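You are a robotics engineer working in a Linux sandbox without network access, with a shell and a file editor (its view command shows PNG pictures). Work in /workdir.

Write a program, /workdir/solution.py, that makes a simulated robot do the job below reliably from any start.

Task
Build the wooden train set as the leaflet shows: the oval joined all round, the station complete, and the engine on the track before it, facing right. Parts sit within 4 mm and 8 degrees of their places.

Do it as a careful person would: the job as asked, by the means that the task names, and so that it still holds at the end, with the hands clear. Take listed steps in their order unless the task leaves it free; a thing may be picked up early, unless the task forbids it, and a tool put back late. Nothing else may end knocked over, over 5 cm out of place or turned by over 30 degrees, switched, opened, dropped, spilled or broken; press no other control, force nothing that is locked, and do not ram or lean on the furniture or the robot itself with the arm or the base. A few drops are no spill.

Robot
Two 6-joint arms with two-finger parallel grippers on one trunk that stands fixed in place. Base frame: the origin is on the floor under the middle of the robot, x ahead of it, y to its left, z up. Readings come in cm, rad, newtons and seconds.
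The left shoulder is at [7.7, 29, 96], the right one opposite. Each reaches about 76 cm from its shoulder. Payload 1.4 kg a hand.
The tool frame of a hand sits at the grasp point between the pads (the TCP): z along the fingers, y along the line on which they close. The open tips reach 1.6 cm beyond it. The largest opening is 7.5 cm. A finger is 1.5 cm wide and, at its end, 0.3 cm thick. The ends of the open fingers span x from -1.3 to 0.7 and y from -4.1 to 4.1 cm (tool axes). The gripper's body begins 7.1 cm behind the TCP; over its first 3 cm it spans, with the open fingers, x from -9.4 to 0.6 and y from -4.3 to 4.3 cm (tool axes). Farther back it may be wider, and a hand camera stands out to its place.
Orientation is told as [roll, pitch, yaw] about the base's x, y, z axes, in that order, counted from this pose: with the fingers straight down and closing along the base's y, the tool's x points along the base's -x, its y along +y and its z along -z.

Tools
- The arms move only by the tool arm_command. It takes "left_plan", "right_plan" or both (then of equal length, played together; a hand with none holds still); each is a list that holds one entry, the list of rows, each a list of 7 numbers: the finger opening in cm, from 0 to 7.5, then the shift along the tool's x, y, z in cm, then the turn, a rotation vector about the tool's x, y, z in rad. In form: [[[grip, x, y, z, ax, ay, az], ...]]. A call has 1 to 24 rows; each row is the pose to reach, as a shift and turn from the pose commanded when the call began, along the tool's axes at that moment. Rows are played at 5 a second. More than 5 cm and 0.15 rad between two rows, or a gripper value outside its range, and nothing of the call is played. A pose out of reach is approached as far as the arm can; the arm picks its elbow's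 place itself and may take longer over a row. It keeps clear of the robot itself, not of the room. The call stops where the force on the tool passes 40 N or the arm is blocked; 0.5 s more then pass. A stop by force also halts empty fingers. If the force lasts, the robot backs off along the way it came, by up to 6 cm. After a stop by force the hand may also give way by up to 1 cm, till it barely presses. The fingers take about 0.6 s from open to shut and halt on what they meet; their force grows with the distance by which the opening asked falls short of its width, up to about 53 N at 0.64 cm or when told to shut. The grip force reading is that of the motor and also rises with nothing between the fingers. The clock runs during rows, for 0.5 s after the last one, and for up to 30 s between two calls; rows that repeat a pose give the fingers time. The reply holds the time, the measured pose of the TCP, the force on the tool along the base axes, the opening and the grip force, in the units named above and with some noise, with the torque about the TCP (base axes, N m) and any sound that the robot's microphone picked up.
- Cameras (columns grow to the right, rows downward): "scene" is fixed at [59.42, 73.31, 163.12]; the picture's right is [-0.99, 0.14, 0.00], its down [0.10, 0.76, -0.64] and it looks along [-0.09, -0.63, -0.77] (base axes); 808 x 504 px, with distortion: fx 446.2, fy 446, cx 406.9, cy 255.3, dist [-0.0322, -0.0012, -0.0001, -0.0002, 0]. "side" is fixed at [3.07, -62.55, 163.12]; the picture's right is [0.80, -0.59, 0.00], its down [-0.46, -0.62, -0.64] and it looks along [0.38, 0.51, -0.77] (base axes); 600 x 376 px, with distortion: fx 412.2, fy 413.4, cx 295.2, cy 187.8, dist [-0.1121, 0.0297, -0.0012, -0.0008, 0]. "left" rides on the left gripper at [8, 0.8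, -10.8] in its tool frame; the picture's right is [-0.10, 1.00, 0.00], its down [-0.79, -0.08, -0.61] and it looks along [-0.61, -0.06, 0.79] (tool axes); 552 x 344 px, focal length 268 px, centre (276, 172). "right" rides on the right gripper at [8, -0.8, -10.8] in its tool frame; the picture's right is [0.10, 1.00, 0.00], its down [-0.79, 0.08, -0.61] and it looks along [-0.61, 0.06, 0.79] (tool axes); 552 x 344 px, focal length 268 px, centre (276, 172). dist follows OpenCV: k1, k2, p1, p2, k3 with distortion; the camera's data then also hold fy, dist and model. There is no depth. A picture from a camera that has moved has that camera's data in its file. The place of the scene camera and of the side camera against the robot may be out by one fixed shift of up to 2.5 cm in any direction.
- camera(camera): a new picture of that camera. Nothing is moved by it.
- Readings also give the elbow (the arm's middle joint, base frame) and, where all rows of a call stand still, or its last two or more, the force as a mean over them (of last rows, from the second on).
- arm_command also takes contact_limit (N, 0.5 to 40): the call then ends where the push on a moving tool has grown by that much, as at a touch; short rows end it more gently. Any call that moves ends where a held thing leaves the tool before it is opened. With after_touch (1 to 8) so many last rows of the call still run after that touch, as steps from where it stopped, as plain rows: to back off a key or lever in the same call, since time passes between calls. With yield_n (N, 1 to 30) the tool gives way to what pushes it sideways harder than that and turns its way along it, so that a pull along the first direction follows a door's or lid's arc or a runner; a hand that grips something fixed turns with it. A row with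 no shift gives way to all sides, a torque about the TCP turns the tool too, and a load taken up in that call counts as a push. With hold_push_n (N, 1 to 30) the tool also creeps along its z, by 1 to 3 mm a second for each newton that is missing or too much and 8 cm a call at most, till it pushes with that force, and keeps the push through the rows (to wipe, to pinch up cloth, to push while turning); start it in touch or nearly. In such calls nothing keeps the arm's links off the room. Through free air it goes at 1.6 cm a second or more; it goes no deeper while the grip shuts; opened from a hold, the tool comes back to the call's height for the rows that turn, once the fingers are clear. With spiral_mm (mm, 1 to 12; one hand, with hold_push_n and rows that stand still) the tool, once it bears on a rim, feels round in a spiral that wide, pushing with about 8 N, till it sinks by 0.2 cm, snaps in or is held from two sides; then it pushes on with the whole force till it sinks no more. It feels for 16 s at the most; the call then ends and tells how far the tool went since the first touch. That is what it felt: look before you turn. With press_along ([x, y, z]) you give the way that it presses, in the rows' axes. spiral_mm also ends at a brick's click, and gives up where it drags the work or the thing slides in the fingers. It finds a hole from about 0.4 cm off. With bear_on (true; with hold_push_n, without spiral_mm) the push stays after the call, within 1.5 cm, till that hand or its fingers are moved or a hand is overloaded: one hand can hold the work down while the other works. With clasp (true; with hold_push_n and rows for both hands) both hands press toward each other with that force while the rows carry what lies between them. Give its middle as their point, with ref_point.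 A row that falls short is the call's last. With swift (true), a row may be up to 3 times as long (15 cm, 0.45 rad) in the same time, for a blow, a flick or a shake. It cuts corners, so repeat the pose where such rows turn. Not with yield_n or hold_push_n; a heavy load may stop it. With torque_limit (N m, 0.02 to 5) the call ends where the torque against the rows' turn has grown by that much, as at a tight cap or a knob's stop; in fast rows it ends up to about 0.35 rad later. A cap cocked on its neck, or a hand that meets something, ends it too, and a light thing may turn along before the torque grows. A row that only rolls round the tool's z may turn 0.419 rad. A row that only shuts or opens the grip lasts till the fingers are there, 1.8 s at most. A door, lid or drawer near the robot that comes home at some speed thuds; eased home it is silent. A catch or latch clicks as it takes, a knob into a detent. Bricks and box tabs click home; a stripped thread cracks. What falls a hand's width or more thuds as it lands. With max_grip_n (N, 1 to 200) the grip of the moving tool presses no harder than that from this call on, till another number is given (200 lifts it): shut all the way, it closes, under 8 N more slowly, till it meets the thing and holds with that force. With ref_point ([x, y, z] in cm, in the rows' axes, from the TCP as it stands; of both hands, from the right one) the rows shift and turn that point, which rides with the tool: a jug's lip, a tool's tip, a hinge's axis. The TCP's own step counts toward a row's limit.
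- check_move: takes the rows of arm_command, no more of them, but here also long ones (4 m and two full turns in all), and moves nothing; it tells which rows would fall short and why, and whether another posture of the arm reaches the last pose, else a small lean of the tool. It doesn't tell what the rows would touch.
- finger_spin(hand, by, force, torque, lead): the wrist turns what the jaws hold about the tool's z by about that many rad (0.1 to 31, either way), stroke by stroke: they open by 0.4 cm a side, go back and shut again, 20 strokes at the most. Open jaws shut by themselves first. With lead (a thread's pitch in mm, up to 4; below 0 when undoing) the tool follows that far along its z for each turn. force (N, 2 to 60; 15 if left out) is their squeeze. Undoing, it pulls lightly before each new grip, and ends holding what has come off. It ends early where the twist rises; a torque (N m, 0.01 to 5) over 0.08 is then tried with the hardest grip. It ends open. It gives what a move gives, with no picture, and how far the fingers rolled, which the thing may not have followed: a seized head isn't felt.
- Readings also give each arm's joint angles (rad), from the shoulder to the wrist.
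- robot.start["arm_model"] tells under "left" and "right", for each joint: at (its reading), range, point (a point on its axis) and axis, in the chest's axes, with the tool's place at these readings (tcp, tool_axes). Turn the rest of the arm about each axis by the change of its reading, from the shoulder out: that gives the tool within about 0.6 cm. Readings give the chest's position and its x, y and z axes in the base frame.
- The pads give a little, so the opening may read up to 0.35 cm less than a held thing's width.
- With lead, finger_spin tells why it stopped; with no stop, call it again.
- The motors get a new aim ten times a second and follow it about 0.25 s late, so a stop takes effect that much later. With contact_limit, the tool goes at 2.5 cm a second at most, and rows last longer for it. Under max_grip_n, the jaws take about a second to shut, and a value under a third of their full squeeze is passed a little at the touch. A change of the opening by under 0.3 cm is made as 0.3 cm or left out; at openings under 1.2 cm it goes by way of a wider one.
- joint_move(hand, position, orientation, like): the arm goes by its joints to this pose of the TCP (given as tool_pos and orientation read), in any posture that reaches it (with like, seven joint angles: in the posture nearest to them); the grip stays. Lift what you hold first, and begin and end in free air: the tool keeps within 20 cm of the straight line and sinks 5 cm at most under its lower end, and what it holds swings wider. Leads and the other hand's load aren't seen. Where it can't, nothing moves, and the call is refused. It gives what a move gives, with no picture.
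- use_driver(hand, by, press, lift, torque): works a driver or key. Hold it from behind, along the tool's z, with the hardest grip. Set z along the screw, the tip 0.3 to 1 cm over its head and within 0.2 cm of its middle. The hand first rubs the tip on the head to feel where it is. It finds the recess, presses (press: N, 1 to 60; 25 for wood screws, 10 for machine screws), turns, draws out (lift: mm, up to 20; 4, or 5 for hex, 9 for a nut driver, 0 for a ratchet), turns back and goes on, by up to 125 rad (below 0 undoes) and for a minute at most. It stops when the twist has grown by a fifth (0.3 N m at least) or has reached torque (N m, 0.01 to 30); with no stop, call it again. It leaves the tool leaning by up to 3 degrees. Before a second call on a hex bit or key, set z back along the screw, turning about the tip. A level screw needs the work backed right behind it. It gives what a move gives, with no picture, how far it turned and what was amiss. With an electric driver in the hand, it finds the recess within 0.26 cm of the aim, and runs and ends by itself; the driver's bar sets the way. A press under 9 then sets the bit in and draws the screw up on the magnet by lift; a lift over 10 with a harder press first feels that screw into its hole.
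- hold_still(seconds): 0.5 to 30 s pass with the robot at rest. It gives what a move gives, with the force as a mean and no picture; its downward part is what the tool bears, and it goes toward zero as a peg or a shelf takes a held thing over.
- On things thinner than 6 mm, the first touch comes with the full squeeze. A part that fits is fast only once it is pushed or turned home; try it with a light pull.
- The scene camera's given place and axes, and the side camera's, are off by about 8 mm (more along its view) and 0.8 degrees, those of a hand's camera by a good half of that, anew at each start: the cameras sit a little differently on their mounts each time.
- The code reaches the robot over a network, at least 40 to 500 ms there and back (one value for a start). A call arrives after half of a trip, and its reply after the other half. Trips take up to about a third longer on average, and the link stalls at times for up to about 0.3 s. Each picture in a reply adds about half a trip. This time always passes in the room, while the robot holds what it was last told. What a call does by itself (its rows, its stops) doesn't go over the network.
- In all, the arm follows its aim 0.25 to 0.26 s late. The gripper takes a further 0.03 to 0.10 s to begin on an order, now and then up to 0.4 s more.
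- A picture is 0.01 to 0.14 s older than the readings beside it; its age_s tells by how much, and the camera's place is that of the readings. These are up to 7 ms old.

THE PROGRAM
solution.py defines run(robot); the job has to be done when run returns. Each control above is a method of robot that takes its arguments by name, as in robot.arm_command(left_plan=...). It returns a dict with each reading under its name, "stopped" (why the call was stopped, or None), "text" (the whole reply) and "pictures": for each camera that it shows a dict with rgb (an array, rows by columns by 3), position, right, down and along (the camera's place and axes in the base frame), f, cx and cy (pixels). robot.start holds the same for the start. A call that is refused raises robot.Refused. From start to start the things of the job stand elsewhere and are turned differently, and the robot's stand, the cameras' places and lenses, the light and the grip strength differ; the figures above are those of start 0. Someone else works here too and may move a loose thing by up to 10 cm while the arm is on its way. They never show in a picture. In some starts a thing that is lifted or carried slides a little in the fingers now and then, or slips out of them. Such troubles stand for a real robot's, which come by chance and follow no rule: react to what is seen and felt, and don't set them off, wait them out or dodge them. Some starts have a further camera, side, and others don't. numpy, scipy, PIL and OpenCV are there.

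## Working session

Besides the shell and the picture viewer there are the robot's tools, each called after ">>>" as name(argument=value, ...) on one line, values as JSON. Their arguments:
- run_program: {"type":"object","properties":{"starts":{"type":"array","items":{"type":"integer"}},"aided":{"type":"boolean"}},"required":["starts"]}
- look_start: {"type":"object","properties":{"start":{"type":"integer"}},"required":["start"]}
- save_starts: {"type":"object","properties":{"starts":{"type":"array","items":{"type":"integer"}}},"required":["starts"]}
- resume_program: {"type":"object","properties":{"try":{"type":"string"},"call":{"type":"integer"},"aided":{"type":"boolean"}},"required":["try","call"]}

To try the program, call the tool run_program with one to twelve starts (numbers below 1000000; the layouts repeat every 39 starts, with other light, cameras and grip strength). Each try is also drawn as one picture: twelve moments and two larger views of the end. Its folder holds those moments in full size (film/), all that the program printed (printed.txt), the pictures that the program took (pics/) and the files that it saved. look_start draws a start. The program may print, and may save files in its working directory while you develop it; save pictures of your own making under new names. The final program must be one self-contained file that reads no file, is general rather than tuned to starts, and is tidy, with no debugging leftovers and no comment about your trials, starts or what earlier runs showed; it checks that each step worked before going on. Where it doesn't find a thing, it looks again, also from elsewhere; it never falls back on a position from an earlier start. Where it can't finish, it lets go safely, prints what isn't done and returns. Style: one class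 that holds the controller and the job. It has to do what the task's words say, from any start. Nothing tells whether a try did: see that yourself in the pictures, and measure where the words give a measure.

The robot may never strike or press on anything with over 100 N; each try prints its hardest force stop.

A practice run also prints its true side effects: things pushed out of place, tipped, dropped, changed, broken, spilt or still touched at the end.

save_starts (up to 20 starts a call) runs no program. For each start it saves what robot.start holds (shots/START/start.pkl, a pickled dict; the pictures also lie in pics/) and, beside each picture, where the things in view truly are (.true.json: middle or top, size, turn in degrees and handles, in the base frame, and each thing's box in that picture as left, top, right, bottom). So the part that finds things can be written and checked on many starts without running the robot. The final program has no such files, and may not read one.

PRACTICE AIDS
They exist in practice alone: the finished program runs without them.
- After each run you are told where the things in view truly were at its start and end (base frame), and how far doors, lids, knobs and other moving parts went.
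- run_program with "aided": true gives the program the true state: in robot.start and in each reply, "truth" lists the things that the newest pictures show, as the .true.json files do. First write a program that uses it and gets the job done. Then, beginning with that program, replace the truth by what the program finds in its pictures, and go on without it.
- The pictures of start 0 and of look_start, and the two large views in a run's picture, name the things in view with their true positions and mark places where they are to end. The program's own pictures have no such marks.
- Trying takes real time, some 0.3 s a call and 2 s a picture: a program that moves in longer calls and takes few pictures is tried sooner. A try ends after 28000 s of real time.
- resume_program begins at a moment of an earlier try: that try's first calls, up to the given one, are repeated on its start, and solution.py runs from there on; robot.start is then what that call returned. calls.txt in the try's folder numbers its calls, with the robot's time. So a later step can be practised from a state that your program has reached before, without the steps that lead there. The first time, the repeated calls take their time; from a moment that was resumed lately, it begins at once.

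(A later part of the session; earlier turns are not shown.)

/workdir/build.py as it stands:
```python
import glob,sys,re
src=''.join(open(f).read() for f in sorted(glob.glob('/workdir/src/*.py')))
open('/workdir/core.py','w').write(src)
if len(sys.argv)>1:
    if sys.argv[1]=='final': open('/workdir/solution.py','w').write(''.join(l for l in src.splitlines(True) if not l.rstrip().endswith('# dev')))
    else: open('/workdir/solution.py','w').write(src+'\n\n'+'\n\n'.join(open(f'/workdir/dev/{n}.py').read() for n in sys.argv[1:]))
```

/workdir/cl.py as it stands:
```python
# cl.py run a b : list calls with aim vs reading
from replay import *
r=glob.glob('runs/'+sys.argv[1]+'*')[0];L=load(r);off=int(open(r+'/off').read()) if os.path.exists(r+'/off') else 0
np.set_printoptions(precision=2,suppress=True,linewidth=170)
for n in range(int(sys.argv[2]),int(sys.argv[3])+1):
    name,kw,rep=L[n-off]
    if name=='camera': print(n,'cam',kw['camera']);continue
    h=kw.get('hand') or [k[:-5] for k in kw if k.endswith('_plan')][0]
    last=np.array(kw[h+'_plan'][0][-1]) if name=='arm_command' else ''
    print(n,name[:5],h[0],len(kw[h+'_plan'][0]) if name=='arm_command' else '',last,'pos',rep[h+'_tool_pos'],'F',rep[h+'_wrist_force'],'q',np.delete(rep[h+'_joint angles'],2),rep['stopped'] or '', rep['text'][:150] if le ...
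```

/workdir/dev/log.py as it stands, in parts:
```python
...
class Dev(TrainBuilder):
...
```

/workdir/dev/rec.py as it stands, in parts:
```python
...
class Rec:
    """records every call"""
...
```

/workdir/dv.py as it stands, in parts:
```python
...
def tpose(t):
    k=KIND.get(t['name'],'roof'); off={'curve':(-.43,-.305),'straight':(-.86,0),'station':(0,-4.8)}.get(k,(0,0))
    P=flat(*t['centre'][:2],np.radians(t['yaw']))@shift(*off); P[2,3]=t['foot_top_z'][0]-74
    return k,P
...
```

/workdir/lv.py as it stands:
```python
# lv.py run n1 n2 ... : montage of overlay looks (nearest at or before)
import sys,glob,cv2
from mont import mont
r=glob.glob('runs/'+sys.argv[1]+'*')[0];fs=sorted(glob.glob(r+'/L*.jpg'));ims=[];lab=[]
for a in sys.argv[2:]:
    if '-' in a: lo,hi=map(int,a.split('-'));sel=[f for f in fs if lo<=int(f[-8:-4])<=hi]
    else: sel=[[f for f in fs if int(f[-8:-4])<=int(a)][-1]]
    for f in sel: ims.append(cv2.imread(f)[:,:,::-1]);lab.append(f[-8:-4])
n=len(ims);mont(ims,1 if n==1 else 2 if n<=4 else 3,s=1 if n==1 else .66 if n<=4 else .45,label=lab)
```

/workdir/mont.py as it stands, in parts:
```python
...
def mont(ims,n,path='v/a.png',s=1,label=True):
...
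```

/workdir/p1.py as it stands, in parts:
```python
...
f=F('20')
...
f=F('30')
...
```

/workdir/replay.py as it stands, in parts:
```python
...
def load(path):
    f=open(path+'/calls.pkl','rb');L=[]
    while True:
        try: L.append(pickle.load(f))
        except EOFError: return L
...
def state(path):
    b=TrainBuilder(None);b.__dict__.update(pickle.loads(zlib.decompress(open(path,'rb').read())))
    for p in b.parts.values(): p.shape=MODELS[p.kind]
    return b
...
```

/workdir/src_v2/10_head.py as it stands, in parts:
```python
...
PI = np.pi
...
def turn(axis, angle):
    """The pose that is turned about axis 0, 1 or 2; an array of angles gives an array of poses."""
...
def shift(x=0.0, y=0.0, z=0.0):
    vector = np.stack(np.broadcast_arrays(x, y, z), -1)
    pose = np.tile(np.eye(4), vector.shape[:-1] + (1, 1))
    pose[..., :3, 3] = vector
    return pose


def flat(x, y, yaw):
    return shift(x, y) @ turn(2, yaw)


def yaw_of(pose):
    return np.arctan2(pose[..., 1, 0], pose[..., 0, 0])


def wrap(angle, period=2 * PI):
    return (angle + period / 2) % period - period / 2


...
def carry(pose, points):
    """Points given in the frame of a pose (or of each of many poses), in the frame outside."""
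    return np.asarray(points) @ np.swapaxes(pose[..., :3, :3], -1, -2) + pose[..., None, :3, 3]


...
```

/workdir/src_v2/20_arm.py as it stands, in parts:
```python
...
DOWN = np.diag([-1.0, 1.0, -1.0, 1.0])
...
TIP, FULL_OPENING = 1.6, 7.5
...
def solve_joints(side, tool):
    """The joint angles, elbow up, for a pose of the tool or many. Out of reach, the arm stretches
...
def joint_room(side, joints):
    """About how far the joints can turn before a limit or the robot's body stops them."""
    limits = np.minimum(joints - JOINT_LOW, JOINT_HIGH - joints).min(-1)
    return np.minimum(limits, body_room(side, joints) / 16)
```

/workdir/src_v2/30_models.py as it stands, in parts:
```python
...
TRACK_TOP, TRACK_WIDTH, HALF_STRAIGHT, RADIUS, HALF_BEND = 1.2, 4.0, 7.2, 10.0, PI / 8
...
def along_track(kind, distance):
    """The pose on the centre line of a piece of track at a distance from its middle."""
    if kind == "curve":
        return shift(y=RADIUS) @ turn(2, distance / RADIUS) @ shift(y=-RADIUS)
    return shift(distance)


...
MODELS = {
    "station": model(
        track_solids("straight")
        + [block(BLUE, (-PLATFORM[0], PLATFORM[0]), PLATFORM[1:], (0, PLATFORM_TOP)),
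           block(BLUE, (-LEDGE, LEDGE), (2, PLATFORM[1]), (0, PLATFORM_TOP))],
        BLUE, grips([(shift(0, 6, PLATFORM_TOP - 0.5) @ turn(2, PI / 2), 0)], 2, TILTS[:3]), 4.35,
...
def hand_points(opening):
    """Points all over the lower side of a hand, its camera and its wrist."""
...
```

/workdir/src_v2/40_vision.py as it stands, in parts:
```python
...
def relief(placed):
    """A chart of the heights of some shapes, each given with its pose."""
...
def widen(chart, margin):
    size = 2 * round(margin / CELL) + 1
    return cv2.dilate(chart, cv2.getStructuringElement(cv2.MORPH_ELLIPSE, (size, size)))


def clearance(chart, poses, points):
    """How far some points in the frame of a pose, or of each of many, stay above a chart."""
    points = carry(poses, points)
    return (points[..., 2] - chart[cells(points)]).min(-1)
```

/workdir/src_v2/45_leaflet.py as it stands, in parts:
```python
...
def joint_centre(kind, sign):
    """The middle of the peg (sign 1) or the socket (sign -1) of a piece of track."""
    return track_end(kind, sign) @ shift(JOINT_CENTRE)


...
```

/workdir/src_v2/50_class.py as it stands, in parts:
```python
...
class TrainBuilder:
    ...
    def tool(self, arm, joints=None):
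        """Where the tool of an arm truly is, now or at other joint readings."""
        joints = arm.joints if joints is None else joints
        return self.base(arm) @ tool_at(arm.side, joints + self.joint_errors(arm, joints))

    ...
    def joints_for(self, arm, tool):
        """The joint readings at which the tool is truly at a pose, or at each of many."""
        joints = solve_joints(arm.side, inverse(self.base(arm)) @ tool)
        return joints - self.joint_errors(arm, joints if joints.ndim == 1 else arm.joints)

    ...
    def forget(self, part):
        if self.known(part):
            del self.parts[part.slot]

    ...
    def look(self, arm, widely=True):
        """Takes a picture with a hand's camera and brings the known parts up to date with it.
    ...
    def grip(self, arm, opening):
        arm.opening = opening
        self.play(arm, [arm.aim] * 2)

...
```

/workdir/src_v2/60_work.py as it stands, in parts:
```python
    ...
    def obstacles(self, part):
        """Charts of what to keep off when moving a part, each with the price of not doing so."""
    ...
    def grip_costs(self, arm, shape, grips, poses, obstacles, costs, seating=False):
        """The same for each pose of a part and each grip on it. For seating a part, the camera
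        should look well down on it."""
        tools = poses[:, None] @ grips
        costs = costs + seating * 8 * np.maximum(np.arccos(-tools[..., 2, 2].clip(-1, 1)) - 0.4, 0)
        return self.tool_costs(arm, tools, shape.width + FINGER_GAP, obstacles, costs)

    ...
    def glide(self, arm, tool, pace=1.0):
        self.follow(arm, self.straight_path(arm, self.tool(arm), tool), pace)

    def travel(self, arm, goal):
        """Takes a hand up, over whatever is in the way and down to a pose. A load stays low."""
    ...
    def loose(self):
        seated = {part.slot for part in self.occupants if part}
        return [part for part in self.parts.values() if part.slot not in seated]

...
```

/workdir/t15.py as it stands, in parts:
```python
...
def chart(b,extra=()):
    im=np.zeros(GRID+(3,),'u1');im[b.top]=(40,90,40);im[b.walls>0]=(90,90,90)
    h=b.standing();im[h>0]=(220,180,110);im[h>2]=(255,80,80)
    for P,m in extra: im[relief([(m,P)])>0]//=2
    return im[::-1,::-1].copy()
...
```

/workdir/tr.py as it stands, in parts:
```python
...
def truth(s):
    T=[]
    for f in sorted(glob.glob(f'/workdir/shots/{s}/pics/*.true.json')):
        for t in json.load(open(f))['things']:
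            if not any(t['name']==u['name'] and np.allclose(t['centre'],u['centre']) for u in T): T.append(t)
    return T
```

```bash
cd /workdir && python3 cl.py 024_start4 334 343; python3 cl.py 024_start4 293 302; cat > t25.py <<'E'
from replay import *
from t15 import chart
ims=[]
for r,n in (('024_start1',514),('024_start0',437),('024_start4',293)):
    b=state('runs/%s/S%04d.pkl'%(r,n));ims.append(chart(b))
    for p in b.loose():
        ob=b.obstacles(p)
        print(r,p.kind,p.pose[:3,3],np.degrees(yaw_of(p.pose)).round())
        for arm in b.arms:
            print('  ',arm.name,np.sort(b.grip_costs(arm,p.shape,p.shape.grips,p.pose[None],ob,p.shape.grip_costs)[0])[:3],
             np.sort(b.grip_costs(arm,p.shape,p.shape.grips,p.pose[None],[],p.shape.grip_costs)[0])[:3])
mont(ims,2,s=1)
E
python3 t25.py; cat tr.py; cat mont.py
```

```text
334 cam left
335 arm_c l 20 [  0.   -37.65  -4.92  -2.59   0.3   -0.27  -1.47] pos [60.53, 36.21, 83.81] F [-4.1, -0.3, -0.9] q [-0.2   1.03  0.87  1.02  1.54  1.52]  
336 cam left
337 arm_c l 3 [ 0.   -0.12  1.01  5.78  0.01 -0.   -0.  ] pos [60.74, 36.3, 78.02] F [3.0, 0.0, 0.5] q [-0.2   1.1   0.98  0.84  1.54  1.52]  
338 cam left
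339 arm_c l 2 [ 0.   -0.01  0.45  1.97 -0.   -0.   -0.  ] pos [60.96, 36.26, 76.84] F [3.8, 0.9, 4.2] q [-0.2   1.12  0.99  0.8   1.54  1.52]  
340 arm_c l 8 [ 0.   -0.41  7.35 -2.35  0.01  0.   -0.  ] pos [53.06, 35.25, 76.05] F [3.1, -0.1, -0.8] q [-0.21  0.83  1.6   0.49  1.54  1.5 ]  
341 arm_c l 8 [ 0.    0.24 -2.01 -8.39  0.    0.   -0.  ] pos [52.98, 35.18, 84.36] F [0.4, 0.4, -1.5] q [-0.21  0.67  1.5   0.74  1.54  1.51]  
342 arm_c l 6 [ 0.   -5.63  3.39 -2.19 -0.22 -0.04  0.33] pos [48.47, 40.28, 86.39] F [4.3, 1.6, -0.2] q [-0.3   0.74  1.26  1.1   1.63  1.09]  
343 cam left
293 cam left
294 arm_c l 12 [  5.02  22.71   9.54 -16.75  -0.01   0.01  -0.48] pos [25.13, 41.0, 95.19] F [0.9, 0.5, 0.9] q [-0.43 -0.05  1.98  1.2   1.58 -0.43]  
295 arm_c r 20 [  0.   -14.24  55.63   5.7   -0.37  -0.13   0.43] pos [39.45, 14.41, 89.69] F [-7.7, -7.4, -1.1] q [0.83 0.88 0.96 0.91 1.5  1.28]  
296 arm_c r 10 [ 0.   23.66  6.01  7.21 -0.09  0.19  0.17] pos [22.87, 31.59, 86.12] F [-5.7, -12.4, -1.5] q [1.21 1.14 0.7  0.79 1.48 1.8 ]  
297 cam right
298 arm_c r 7 [ 0.   -0.92 -2.49  5.19 -0.01  0.    0.  ] pos [22.63, 32.16, 80.65] F [1.4, -0.6, -0.3] q [1.22 1.21 0.79 0.63 1.48 1.81]  
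299 cam right
300 arm_c r 7 [ 0.    0.58  4.19 -7.62 -0.01  0.   -0.01] pos [23.31, 31.95, 89.32] F [-0.8, -3.0, -0.1] q [1.21 1.17 0.54 0.91 1.48 1.79]  
301 joint r   pos [23.09, 32.02, 89.39] F [2.2, 4.8, -0.1] q [1.21 1.16 0.54 0.91 1.48 1.79]  
302 cam right
024_start1 roof [61.861 55.961  0.   ] 104.0
   left [inf inf inf] [inf inf inf]
   right [inf inf inf] [inf inf inf]
024_start0 roof [51.545 46.131 -0.001] 6.0
   left [0.625 0.831 0.905] [0.625 0.831 0.905]
   right [inf inf inf] [inf inf inf]
024_start0 post [62.503 -5.861  0.008] 24.0
   left [2.432 2.607 2.661] [2.432 2.607 2.661]
   right [2.066 2.106 2.11 ] [2.066 2.106 2.11 ]
024_start0 post [ 64.39  -46.355   0.002] -15.0
   left [inf inf inf] [inf inf inf]
   right [2.056 2.088 2.09 ] [2.056 2.088 2.09 ]
024_start0 tree [80.925 46.352 -0.001] 18.0
   left [inf inf inf] [inf inf inf]
   right [inf inf inf] [inf inf inf]
024_start0 post [94.056 26.099  0.   ] -6.0
   left [inf inf inf] [inf inf inf]
   right [inf inf inf] [inf inf inf]
024_start4 curve [20.375 36.077  0.001] -90.0
   left [inf inf inf] [inf inf inf]
   right [inf inf inf] [inf inf inf]
024_start4 curve [63.055 38.962  0.   ] 87.0
   left [inf inf inf] [4.36  5.262   inf]
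   right [inf inf inf] [inf inf inf]
024_start4 post [ 55.78  -20.795   0.002] 7.0
   left [4.116 4.557   inf] [3.157 4.116 4.2  ]
   right [2.033 2.04  2.092] [0.952 1.021 1.032]
024_start4 tree [49.221 50.59  -0.001] 25.0
   left [0.274 0.278 0.541] [0.274 0.278 0.541]
   right [inf inf inf] [inf inf inf]
024_start4 engine [36.305 53.298 -0.001] 62.0
   left [0.18  0.578 1.028] [0.18  0.578 1.028]
   right [inf inf inf] [inf inf inf]
024_start4 roof [47.096 58.895 -0.   ] 169.0
   left [0.796 0.95  1.031] [0.796 0.95  1.031]
   right [inf inf inf] [inf inf inf]
024_start4 signal [ 60.743 -23.135  -0.005] -104.0
   left [inf inf inf] [inf inf inf]
   right [2.601 2.721 2.819] [1.538 2.024 2.043]
024_start4 tree [ 53.622 -40.733  -0.002] -13.0
   left [inf inf inf] [inf inf inf]
   right [0.311 0.312 0.649] [0.311 0.312 0.649]
024_start4 post [ 25.62  -25.677   0.   ] 8.0
   left [2.231 2.415 2.654] [2.231 2.415 2.654]
   right [0.44  0.443 0.455] [0.44  0.443 0.455]
024_start4 post [ 59.459 -17.564   0.034] 14.0
   left [inf inf inf] [3.003 3.796 4.134]
   right [inf inf inf] [1.532 1.552 1.552]
import json,glob,numpy as np
def truth(s):
    T=[]
    for f in sorted(glob.glob(f'/workdir/shots/{s}/pics/*.true.json')):
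        for t in json.load(open(f))['things']:
            if not any(t['name']==u['name'] and np.allclose(t['centre'],u['centre']) for u in T): T.append(t)
    return T
import cv2,numpy as np
def mont(ims,n,path='v/a.png',s=1,label=True):
    out=[]
    for i,im in enumerate(ims):
        im=np.ascontiguousarray(im)
        if s!=1: im=cv2.resize(im,None,fx=s,fy=s,interpolation=cv2.INTER_CUBIC if s>1 else cv2.INTER_AREA)
        else: im=im.copy()
        if label: cv2.putText(im,str(i if label is True else label[i]),(3,18),0,0.6,(255,255,0),2)
        out.append(im)
    while len(out)%n: out.append(out[0]*0)
    cv2.imwrite('/workdir/'+path,np.vstack([np.hstack(out[i:i+n]) for i in range(0,len(out),n)])[:,:,::-1])
def plot(panels,path='v/a.png',W=1500,H=170,xs=None):
    out=[];cols=[(0,0,255),(255,100,0),(0,160,0),(200,0,200),(0,0,0),(0,180,180)]
    for k,ser in enumerate(panels):
        im=np.full((H,W,3),255,np.uint8);lo=min(np.nanmin(s) for s in ser);hi=max(np.nanmax(s) for s in ser)+1e-9
        for f in (0,.25,.5,.75,1):
            y=int(H-10-f*(H-20));cv2.line(im,(50,y),(W,y),(220,220,220));cv2.putText(im,'%.3g'%(lo+f*(hi-lo)),(0,y+4),0,.4,(0,0,0))
        for s,c in zip(ser,cols):
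            x=np.arange(len(s)) if xs is None else np.array(xs[k]);x=(x-x.min())/(np.ptp(x)+1e-9)
            P=np.c_[55+x*(W-65),H-10-(np.array(s)-lo)/(hi-lo)*(H-20)].astype(np.int32)
            if xs is None: cv2.polylines(im,[P],False,c,1,cv2.LINE_AA)
            for p in P: cv2.circle(im,tuple(map(int,p)),2,c,-1)
        out.append(im)
    cv2.imwrite('/workdir/'+path,np.vstack(out)[:,:,::-1])
```

```bash
cd /workdir && python3 - <<'E'
from dv import *
for s in (0,1,4):
    print(s,[(t['name'].split()[-1],*np.round(t['centre'][:2]),round(t['yaw'])) for t in truth(s)].__repr__().replace('np.float64',''))
E
cat > t12.py <<'E'
# which parts have no feasible grip at their true start poses (table only)
from dv import *
for s in range(39):
    out=[]
    for t in truth(s):
        k,P=tpose(t);m=MODELS[k];best=-1
        tools=P@m.grips;ok=carry(tools,hand_points(m.width+1.4))[...,2].min(-1)>0
        n=0
        for side in (1,-1):
            r=np.minimum(joint_room(side,solve_joints(side,tools)),joint_room(side,solve_joints(side,shift(z=3)@tools)))
            n+=((r>.06)&ok).sum()
        if n<3:
            d=P[:2,3]-[6,30*np.sign(P[1,3])]
            out.append('%s n=%d (%.0f,%.0f) r=%.0f off=%.0f'%(k,n,*P[:2,3],np.hypot(*d),np.degrees(wrap(yaw_of(P)-np.arctan2(d[1],d[0]),PI))))
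    print(s,len(truth(s)),out)
E
python3 t12.py
```

```text
0 [('station', (44.0), (6.0), -87), ('track', (66.0), (-26.0), -13), ('track', (52.0), (-20.0), 123), ('track', (42.0), (-23.0), -105), ('track', (32.0), (-18.0), -75), ('track', (40.0), (-36.0), -25), ('track', (61.0), (24.0), 136), ('track', (49.0), (22.0), -140), ('track', (52.0), (36.0), 107), ('track', (32.0), (26.0), -96), ('engine', (40.0), (43.0), 15), ('post', (61.0), (-7.0), -131), ('post', (63.0), (-47.0), 2), ('signal', (51.0), (-31.0), -53), ('tree', (80.0), (45.0), -61), ('tree', (64.0), (-1.0), -82)]
1 [('station', (44.0), (7.0), -91), ('track', (58.0), (-14.0), -3), ('track', (51.0), (-25.0), 91), ('track', (42.0), (-18.0), -98), ('track', (31.0), (-21.0), -98), ('track', (38.0), (-38.0), 144), ('track', (61.0), (35.0), 12), ('track', (52.0), (25.0), 40), ('track', (42.0), (37.0), 92), ('track', (34.0), (39.0), -101), ('engine', (40.0), (51.0), -111), ('post', (55.0), (3.0), 38), ('post', (45.0), (-26.0), -5), ('signal', (71.0), (-23.0), -124), ('tree', (50.0), (34.0), -11), ('tree', (67.0), (-32.0), 50)]
4 [('station', (40.0), (18.0), -167), ('track', (39.0), (-0.0), 67), ('track', (48.0), (-12.0), 172), ('track', (37.0), (-22.0), 111), ('track', (23.0), (-12.0), -76), ('track', (27.0), (-35.0), 29), ('track', (63.0), (39.0), 87), ('track', (44.0), (35.0), -60), ('track', (32.0), (35.0), 102), ('track', (21.0), (36.0), -91), ('engine', (37.0), (53.0), 61), ('post', (56.0), (-21.0), 85), ('signal', (60.0), (-24.0), -105), ('tree', (49.0), (50.0), -31), ('tree', (53.0), (-41.0), -139), ('roof', (47.0), (58.0), 168)]
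0 16 ['tree n=0 (80,45) r=76 off=-72']
1 16 []
2 16 []
3 16 []
4 16 ['curve n=1 (63,39) r=58 off=78', 'curve n=0 (21,36) r=16 off=67']
5 16 ['curve n=0 (18,-22) r=14 off=48']
6 16 ['curve n=0 (72,39) r=66 off=-61']
7 16 []
8 16 ['curve n=2 (21,-12) r=24 off=59']
9 16 []
10 16 ['curve n=0 (22,-12) r=24 off=40']
11 16 []
12 16 []
13 16 ['curve n=0 (77,-12) r=73 off=-68']
14 16 []
15 16 []
16 16 []
17 16 []
18 16 []
19 16 []
20 16 ['curve n=1 (61,41) r=56 off=-84']
21 16 []
22 16 ['curve n=0 (66,-13) r=63 off=71']
23 16 []
24 16 []
25 16 []
26 16 ['curve n=0 (66,23) r=61 off=-88']
27 16 ['curve n=0 (64,48) r=61 off=79']
28 16 []
29 16 []
30 16 []
31 16 ['station n=2 (22,4) r=31 off=-22', 'curve n=0 (19,41) r=17 off=61']
32 16 []
33 16 ['curve n=0 (64,38) r=58 off=-89']
34 16 []
35 16 []
36 16 ['straight n=0 (21,-30) r=15 off=-82', 'curve n=1 (23,39) r=19 off=65']
37 16 []
38 16 []
```

View /workdir/v/a.png

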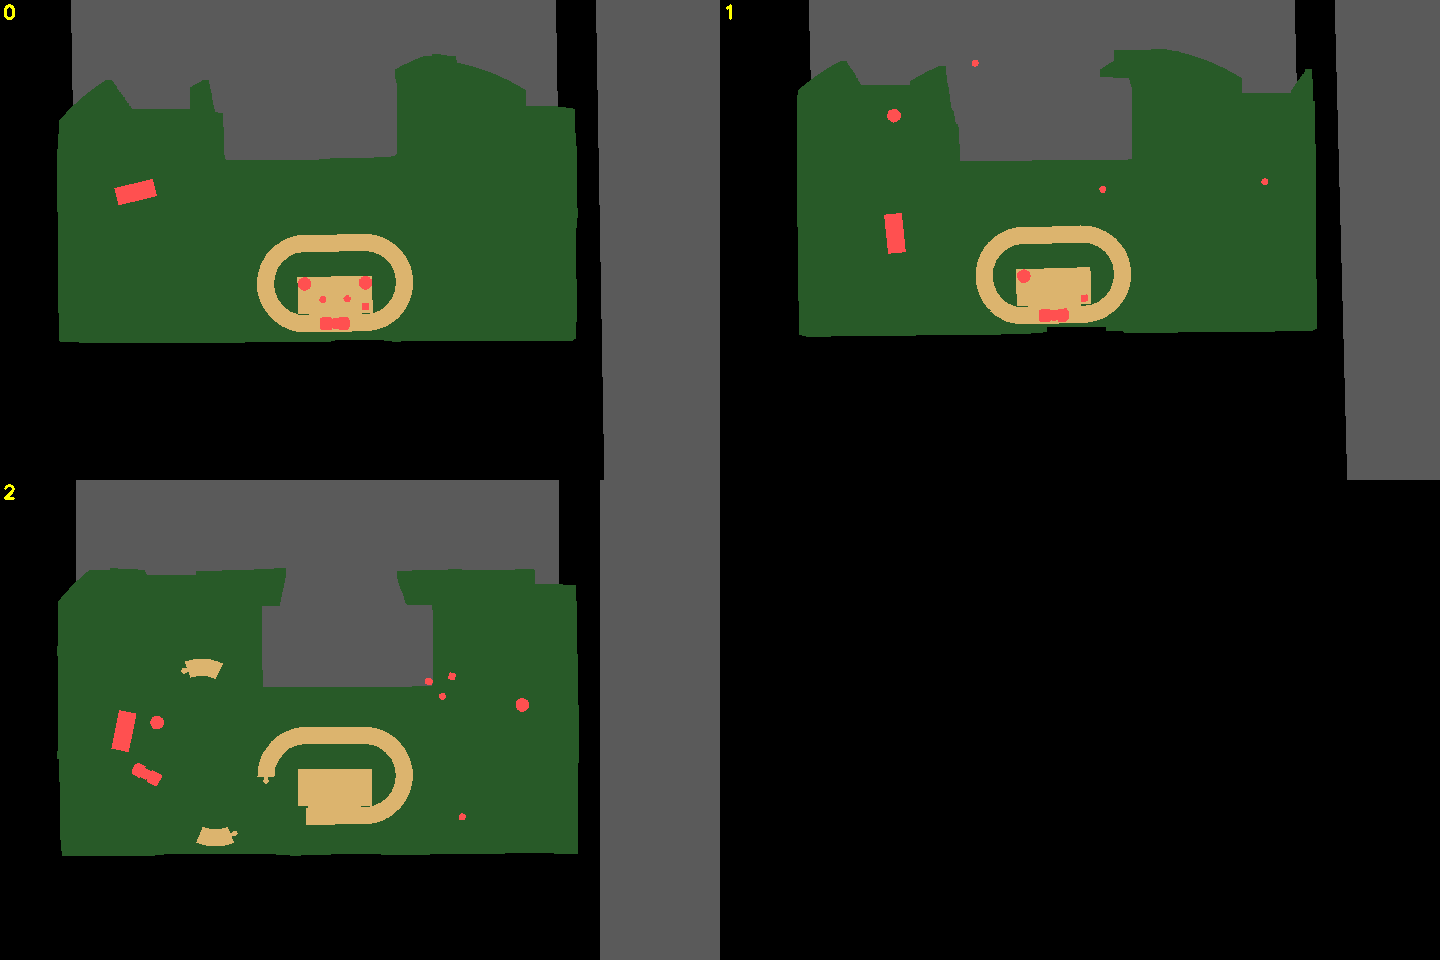

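```bash
cd /workdir && python3 - <<'E'
from dv import *
# max radial reach of fingertips at height h vs tilt and roll
for h in (0.3,3.3):
  for roll in (0,20,40,60,90,110):
    out=[]
    for tilt in (0,15,30,45,55,62,68,75,82):
        r=np.arange(40,85,.1)
        T=shift(6+r,30,h)@turn(1,-np.radians(tilt))@turn(2,np.radians(roll))@DOWN@shift(z=-TIP)
        q=solve_joints(1,T);ok=joint_room(1,q)>0.02
        P=carry(T[0],hand_points(0.0));low=P[-40:-12,2].min()
        out.append('%.1f(%.1f)'%(r[ok].max() if ok.any() else 0,low))
    print(h,roll,*out)
import json
print([t for t in truth(0) if 'tree' in t['name']][0]);print([t for t in truth(39) if 'tree' in t['name']][0])
S=pickle.load(open('shots/0/start.pkl','rb'));print(S['arm_model']['left'])
E
```

```text
0.3 0 48.8(7.5) 55.5(7.0) 62.3(4.9) 68.3(1.1) 71.7(-1.4) 73.6(-3.1) 74.8(-4.6) 75.8(-6.2) 76.2(-7.7)
0.3 20 49.0(7.5) 55.8(6.6) 62.5(4.8) 68.5(1.0) 71.8(-1.5) 73.6(-3.3) 74.8(-4.7) 75.8(-6.3) 76.1(-7.9)
0.3 40 49.7(7.5) 56.5(6.3) 63.1(4.8) 69.0(1.7) 72.1(-0.7) 73.9(-2.4) 75.0(-3.8) 75.8(-5.4) 76.0(-6.9)
0.3 60 50.8(7.5) 57.6(6.2) 64.1(4.4) 69.7(2.4) 72.7(1.0) 74.2(-0.6) 75.1(-1.9) 75.7(-3.4) 75.7(-4.8)
0.3 90 53.0(7.5) 59.7(6.1) 66.0(4.4) 71.1(2.4) 73.7(0.9) 74.9(-0.1) 75.5(-1.0) 75.6(-2.0) 75.2(-3.0)
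0.3 110 54.5(7.5) 61.2(6.3) 67.3(4.7) 72.1(2.8) 74.4(1.4) 75.3(0.4) 75.7(-0.4) 75.6(-1.4) 74.9(-2.4)
3.3 0 48.4(10.5) 55.2(10.0) 62.0(7.9) 68.3(4.1) 71.8(1.6) 73.8(-0.1) 75.2(-1.6) 76.3(-3.2) 76.9(-4.7)
3.3 20 48.7(10.5) 55.4(9.6) 62.2(7.8) 68.4(4.0) 71.9(1.5) 73.9(-0.3) 75.2(-1.7) 76.3(-3.3) 76.9(-4.9)
3.3 40 49.4(10.5) 56.1(9.3) 62.9(7.8) 69.0(4.7) 72.3(2.3) 74.2(0.6) 75.4(-0.8) 76.4(-2.4) 76.8(-3.9)
3.3 60 50.5(10.5) 57.3(9.2) 63.9(7.4) 69.7(5.4) 72.9(4.0) 74.6(2.4) 75.6(1.1) 76.4(-0.4) 76.6(-1.8)
3.3 90 52.7(10.5) 59.4(9.1) 65.8(7.4) 71.3(5.4) 74.0(3.9) 75.3(2.9) 76.1(2.0) 76.5(1.0) 76.3(0.0)
3.3 110 54.2(10.5) 60.9(9.3) 67.2(7.7) 72.3(5.8) 74.8(4.4) 75.9(3.4) 76.4(2.6) 76.5(1.6) 76.0(0.6)
{'name': 'toy tree', 'centre': [80.4, 44.9, 77.3], 'size': [3.2, 3.2, 6.6], 'yaw': -61.0, 'tilt': 0, 'foot_top_z': [74.0, 80.6]}
{'name': 'toy tree', 'centre': [80.4, 44.9, 77.3], 'size': [3.2, 3.2, 6.6], 'yaw': -61.0, 'tilt': 0, 'foot_top_z': [74.0, 80.6]}
{'at': [0.51592, 0.24801, 0.0, 1.40551, 1.49191, 1.56608, 0.51592], 'range': [[-2.58309, 3.01942], [-1.53589, 2.05949], [0.0, 0.0], [0.03491, 3.05433], [-1.53589, 1.53589], [0.03491, 3.10669], [-2.05949, 2.05949]], 'point': [[6.0, 30.0, -4.09], [7.74, 29.01, 0.0], [7.74, 29.01, 0.0], [13.37, 25.81, 25.59], [35.04, 13.52, 29.55], [38.46, 11.59, 22.13], [35.0, 13.53, 18.62]], 'axis': [[0.0, 0.0, -1.0], [0.4934, 0.8698, 0.0], [0.0, 0.0, 0.0], [0.4934, 0.8698, 0.0], [0.4934, 0.8698, 0.0], [0.8698, -0.4934, -0.0037], [0.0055, 0.0022, 1.0]], 'slides': [False, False, False, False, False, False, False], 'tcp': [30.53, 13.5, 5.54], 'tool_axes': [[-1.0, 0.0, 0.0055], [0.0, 1.0, -0.0022], [-0.0055, -0.0022, -1.0]]}
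```

```bash
cd /workdir && python3 - <<'E'
from dv import *
import json
# all names over all layouts, and extents by kind
from collections import defaultdict
D=defaultdict(list)
for s in range(39):
    for t in truth(s):
        c=t['centre'];r=np.hypot(c[0]-6,abs(c[1])-30);D[t['name']].append((r,s,c[0],c[1]))
for k,v in D.items():
    v.sort();print(k,len(v),'near',[(round(a[0]),a[1]) for a in v[:4]],'far',[(round(a[0]),a[1]) for a in v[-8:]])
E
python3 lv.py 024_start4 336 338
```

```text
toy station 39 near [(32, 21), (33, 31), (33, 23), (34, 9)] far [(44, 25), (44, 32), (45, 0), (46, 16), (46, 14), (47, 22), (51, 26), (53, 19)]
curved track 312 near [(14, 5), (16, 4), (17, 31), (18, 32)] far [(62, 10), (62, 20), (63, 22), (63, 19), (64, 27), (66, 6), (68, 16), (72, 13)]
straight track 39 near [(15, 5), (16, 36), (20, 31), (22, 30)] far [(38, 29), (38, 28), (39, 34), (39, 16), (39, 17), (44, 25), (44, 6), (50, 22)]
toy engine 39 near [(23, 35), (24, 18), (24, 5), (24, 25)] far [(39, 20), (39, 1), (40, 16), (40, 17), (40, 13), (41, 14), (42, 26), (49, 22)]
roof post 77 near [(18, 8), (18, 27), (19, 7), (24, 32)] far [(61, 28), (62, 25), (62, 38), (62, 37), (62, 26), (63, 21), (65, 34), (69, 22)]
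toy signal 39 near [(35, 30), (36, 31), (36, 14), (41, 35)] far [(57, 20), (58, 17), (60, 13), (61, 29), (61, 16), (63, 11), (66, 1), (67, 34)]
toy tree 78 near [(21, 38), (23, 12), (25, 5), (28, 35)] far [(65, 13), (65, 0), (66, 26), (66, 24), (67, 27), (68, 16), (69, 6), (76, 0)]
station roof 1 near [(50, 4)] far [(50, 4)]
```

```bash
cd /workdir && cat > t26.py <<'E'
from dv import *
rng=np.random.default_rng(0)
def cands(kind,n,lean,skew,ext):
    half={'curve':RADIUS*HALF_BEND,'straight':7.2,'roof':4.8}[kind]
    d,sk,ti,le=rng.uniform((-half+ext,-skew,-.8,-lean),(half-ext,skew,1.0,lean),(n,4)).T
    sk=sk+PI*rng.integers(0,2,n)
    T=along_track(kind,d)@turn(2,sk)@shift(.3*np.sin(ti))@turn(0,le)@turn(1,-ti)@DOWN@shift(.1,0,-TIP)
    pts=hand_points(7.5);low=carry(T,pts[:150])[...,2].min(-1)
    T=shift(z=.2-low)@T
    return T,np.c_[d,wrap(sk,PI),ti,le]
cases=[]
for s in (4,5,6,8,10,13,20,22,26,27,31,33,36):
    for t in truth(s):
        k,P=tpose(t);m=MODELS[k]
        if k not in('curve','straight'): continue
        tools=P@m.grips;ok=carry(tools,hand_points(m.width+1.4))[...,2].min(-1)>0
        n=sum(((np.minimum(joint_room(sd,solve_joints(sd,tools)),joint_room(sd,solve_joints(sd,shift(z=3)@tools)))>.06)&ok).sum() for sd in (1,-1))
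        if n<3: cases.append((s,k,P))
cases.append((1,'roof',flat(61.2,55.2,np.radians(104))))
for s,k,P in cases:
    m=MODELS[k];out=[]
    ch=widen(relief([(m,P)]),.25)
    for lean,skew,ext in ((0,0,1.2),(0,.5,1.2),(0,.7,1.2),(.1,.5,1.2),(.1,.7,1.2)):
        T,par=cands(k,6000,lean,skew,ext);T=P@T;ok=clearance(ch,T,hand_points(7.5))>0
        best=max(np.where(ok,np.minimum(joint_room(sd,solve_joints(sd,T)),joint_room(sd,solve_joints(sd,shift(z=2)@T))),-9).max() for sd in (1,-1))
        out.append('%.2f'%best)
    ends=[np.hypot(*( (P@joint_centre(k,sg))[:2,3]-[6,30*np.sign(P[1,3])])) for sg in (1,-1)] if k!='roof' else ''
    print(s,k,P[:2,3].round(1),np.degrees(yaw_of(P)).round(),*out,np.round(ends,1) if k!='roof' else '')
E
python3 t26.py
```

```text
4 curve [63.2 38.6] 87.0 0.37 0.86 0.97 0.94 0.96 [57.8 57. ]
4 curve [20.5 35.9] -91.0 0.00 0.10 0.10 0.09 0.13 [15.7 17.2]
5 curve [ 17.9 -22.1] -98.0 -0.12 -0.03 -0.02 -0.02 -0.00 [12.7 16.4]
6 curve [71.8 39.3] 127.0 -0.01 0.62 0.56 0.64 0.72 [63.2 67.6]
8 curve [ 21.3 -12. ] -71.0 0.17 0.28 0.29 0.25 0.29 [22.7 25.4]
10 curve [ 22.1 -12.5] -93.0 0.09 0.20 0.21 0.21 0.23 [21.2 26.2]
13 curve [ 76.6 -12.3] 126.0 -0.01 -0.01 -0.01 -0.01 -0.01 [70.  73.6]
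20 curve [61.3 40.6] -73.0 0.36 0.83 0.82 0.88 1.00 [58.2 56.4]
22 curve [ 66.5 -13.4] 86.0 0.01 0.75 0.80 0.82 0.83 [63.4 61.6]
26 curve [66.4 23.4] 86.0 -0.01 0.60 0.66 0.64 0.76 [59.5 60.6]
27 curve [63.8 48.3] -83.0 -0.01 0.75 0.71 0.66 0.82 [61.2 61.5]
31 curve [19.  41.4] -78.0 0.08 0.17 0.17 0.17 0.18 [16.7 19. ]
33 curve [63.9 38. ] -81.0 -0.01 0.75 0.75 0.81 0.88 [60.  58.8]
36 straight [ 21.5 -30.2] -83.0 0.00 0.14 0.18 0.15 0.18 [18.6 15.8]
36 curve [22.9 38.6] -88.0 0.17 0.26 0.26 0.25 0.27 [18.6 20.6]
1 roof [61.2 55.2] 104.0 -0.01 0.34 0.73 0.52 0.72 
```

```bash
cd /workdir && cat ed.py; cat dev/rec.py; cat resume.txt; ls runs/024_start4/S* | tr '\n' ' '; sed -n 290,308p runs/024_start4/calls.txt | cut -c1-120
```

```text
class F:
    def __init__(s,n):
        import glob;s.p=glob.glob('/workdir/src/'+n+'*')[0];s.s=open(s.p).read()
    def rep(s,a,b):
        assert s.s.count(a)==1,(s.s.count(a),a);s.s=s.s.replace(a,b);open(s.p,'w').write(s.s);return s
    def between(s,a,b,new):
        """replace from the start of a up to the start of b"""
        assert s.s.count(a)==1,(s.s.count(a),a);i=s.s.index(a);j=s.s.index(b,i+1) if b else len(s.s);s.s=s.s[:i]+new+s.s[j:];open(s.p,'w').write(s.s);return s
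import pickle, time, sys, zlib
class Rec:
    """records every call"""
    def __init__(s, robot):
        s.r=robot; s.Refused=robot.Refused; s.start=robot.start; s.f=open('calls.pkl','wb'); s.n=0; s.t=0; s.truth=robot.start.get('truth'); s.last=robot.start
        st=dict(robot.start); st['pictures']={k:v for k,v in st['pictures'].items() if k in ('left','right')}
        pickle.dump(('start',{},st),s.f)
    def __getattr__(s,name):
        def call(**kw):
            r=getattr(s.r,name)(**kw); s.n+=1; s.t=r.get('time_s',s.t); s.truth=r.get('truth',s.truth)
            if 'time_s' in r: s.last=r
            pickle.dump((name,kw,r),s.f); s.f.flush(); return r
        return call
/workdir/runs/020_start9/S0439.pkl
runs/024_start4/S0028.pkl runs/024_start4/S0030.pkl runs/024_start4/S0033.pkl runs/024_start4/S0050.pkl runs/024_start4/S0058.pkl runs/024_start4/S0060.pkl runs/024_start4/S0075.pkl runs/024_start4/S0101.pkl runs/024_start4/S0123.pkl runs/024_start4/S0140.pkl runs/024_start4/S0142.pkl runs/024_start4/S0157.pkl runs/024_start4/S0181.pkl runs/024_start4/S0183.pkl runs/024_start4/S0185.pkl runs/024_start4/S0205.pkl runs/024_start4/S0222.pkl runs/024_start4/S0249.pkl runs/024_start4/S0270.pkl runs/024_start4/S0293.pkl runs/024_start4/S0302.pkl runs/024_start4/S0306.pkl runs/024_start4/S0316.pkl runs/024_start4/S0318.pkl runs/024_start4/S0321.pkl runs/024_start4/S0330.pkl runs/024_start4/S0334.pkl runs/024_start4/S0343.pkl runs/024_start4/S0346.pkl runs/024_start4/S0349.pkl runs/024_start4/S0352.pkl runs/024_start4/S0355.pkl runs/024_start4/S0356.pkl 290 339.2 s camera
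291 340.6 s arm_command
292 341.8 s arm_command
293 341.9 s camera
294 345.8 s arm_command
295 350.4 s arm_command
296 352.3 s arm_command
297 352.4 s camera
298 354.6 s arm_command
299 354.7 s camera
300 357.1 s arm_command
301 357.9 s joint_move
302 358.0 s camera
303 363.6 s arm_command
304 365.4 s arm_command
305 368.6 s arm_command
306 368.8 s camera
307 374.5 s arm_command
308 376.3 s arm_command
```

```bash
cd /workdir && cat > dev/exp.py <<'E'
def run(robot):
    import contextlib
    b=Dev(Rec(robot));cv2.setNumThreads(1)
    b.load('/workdir/runs/024_start4/S0306.pkl')
    arm=b.arms[0]
    part=[p for p in b.loose() if p.kind=='curve' and p.pose[0,3]>50][0]
    for skew,tilt in ((.65,.55),(.35,.45),(.7,.2),(.4,.6)):
        best=Record(c=np.inf)
        for d in (-2,-1,0,1,2):
            for sk in (skew,-skew,skew+PI,PI-skew):
                g=along_track('curve',d)@turn(2,sk)@shift(.3*np.sin(tilt),0,.2+.45*np.sin(tilt))@turn(1,-tilt)@DOWN@shift(.1,0,-TIP)
                c=-joint_room(1,b.joints_for(arm,part.pose@g))
                if c<best.c: best=Record(c=c,g=g,d=d,sk=sk)
        print(skew,tilt,best.c,best.d,best.sk)
        if best.c>-.05: continue
        g=best.g;arm.opening=7.5
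        b.travel(arm,shift(z=7)@part.pose@g);b.look(arm)
        b.glide(arm,shift(z=2)@part.pose@g);b.look(arm)
        for h in (1.4,0,0): b.glide(arm,shift(z=h)@part.pose@g)
        b.look(arm);y0=yaw_of(part.pose)
        b.grip(arm,0.0);print('width',arm.width);b.look(arm);b.grip(arm,0.0);print('width',arm.width)
        b.glide(arm,shift(z=2)@b.tool(arm),.4);print('width',arm.width);b.look(arm)
        b.glide(arm,shift(-3,0,-2)@b.tool(arm),.4);b.grip(arm,7.5);b.glide(arm,shift(z=8)@b.tool(arm));pl=part.pose[:3,3].copy();b.forget(part);b.look(arm)
        part=[p for p in b.loose() if p.kind=='curve' and p.pose[0,3]>40][0];print('turned',np.degrees(wrap(yaw_of(part.pose)-y0)),part.pose[:3,3])
E
python3 build.py rec log exp
```

```text
(no output)
```

>>> resume_program(try="024_start4", call=306)

```text
start 4: the program ran to its end; ended at 442 s after 69 calls; force stops 0; side effects: none; picture: runs/025_start4/film.png
truly, at the start (base frame, cm): toy station middle [40.1, 17.5, 74.9], turned -167.0 degrees; curved track middle [38.8, -0.4, 74.6], turned 67.0 degrees; curved track middle [48.2, -11.8, 74.6], turned 172.0 degrees; curved track middle [36.8, -21.5, 74.6], turned 111.0 degrees; curved track middle [23.2, -11.6, 74.6], turned -76.0 degrees; straight track middle [27.3, -35.2, 74.6], turned 29.0 degrees; curved track middle [62.9, 39.0, 74.6], turned 87.0 degrees; curved track middle [44.5, 34.6, 74.6], turned -60.0 degrees; curved track middle [32.3, 35.0, 74.6], turned 102.0 degrees; curved track middle [20.8, 35.5, 74.6], turned -91.0 degrees; toy engine middle [36.6, 53.0, 76.6], turned 61.0 degrees; roof post middle [55.5, -21.1, 77.0], turned 85.0 degrees; toy signal middle [60.4, -23.5, 77.5], turned -105.0 degrees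; toy tree middle [49.4, 50.2, 77.3], turned -31.0 degrees; toy tree middle [53.2, -41.0, 77.3], turned -139.0 degrees; station roof middle [47.3, 58.4, 75.3], turned 168.0 degrees
truly, at the end (base frame, cm): toy station middle [30.6, 5.9, 74.9], turned -90.0 degrees; curved track middle [32.5, -10.5, 74.6], turned -23.0 degrees; curved track middle [39.9, -10.3, 74.6], turned 22.0 degrees; curved track middle [45.1, -4.8, 74.6], turned 67.0 degrees; curved track middle [27.0, -5.4, 74.6], turned -68.0 degrees; straight track middle [46.0, 6.7, 74.6], turned 90.0 degrees; curved track middle [58.4, 37.6, 74.6], turned 3.0 degrees; curved track middle [39.2, 22.3, 74.6], turned 158.0 degrees; curved track middle [44.8, 17.2, 74.6], turned 113.0 degrees; curved track middle [20.8, 35.5, 74.6], turned -91.0 degrees; toy engine middle [36.6, 53.0, 76.6], turned 61.0 degrees; roof post middle [55.5, -21.1, 77.0], turned 85.0 degrees; roof post middle [25.4, -25.9, 77.0], turned 176.0 degrees; toy signal middle [60.4, -23.5, 77.5], turned -105.0 degrees; toy tree middle [49.4, 50.2, 77.3], turned -31.0 degrees; toy tree middle [53.2, -41.0, 77.3], turned -139.0 degrees
0.65 0.55 -0.6499275559297182 -2 -0.65
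width 3.92
width 3.92
width 3.92
turned -30.751350444384624 [62.22 39.42  0.  ]
0.35 0.45 -0.681848257706948 -2 -0.35
width 3.95
width 3.95
width 3.95
turned -18.81915443529775 [59.52 39.06  0.  ]
0.7 0.2 -0.33501015096653025 -2 -0.7
width 3.95
width 3.95
width 3.95
turned -33.51314590959553 [60.85 37.78  1.76]
0.4 0.6 -1.1021483710361508 -2 0.4
width 0.0
width 0.0
width 0.0
turned -0.2663260171368136 [57.84 37.66  0.  ]
```

```bash
cd /workdir && ls runs/025_start4/L* | tr '\n' ' ' | sed 's/runs.025_start4.//g'; python3 lv.py 025_start4 352-376
```

```text
L0309.jpg L0311.jpg L0315.jpg L0317.jpg L0320.jpg L0324.jpg L0326.jpg L0328.jpg L0332.jpg L0334.jpg L0337.jpg L0341.jpg L0343.jpg L0345.jpg L0349.jpg L0351.jpg L0354.jpg L0358.jpg L0360.jpg L0362.jpg L0366.jpg L0368.jpg L0371.jpg L0375.jpg 
```

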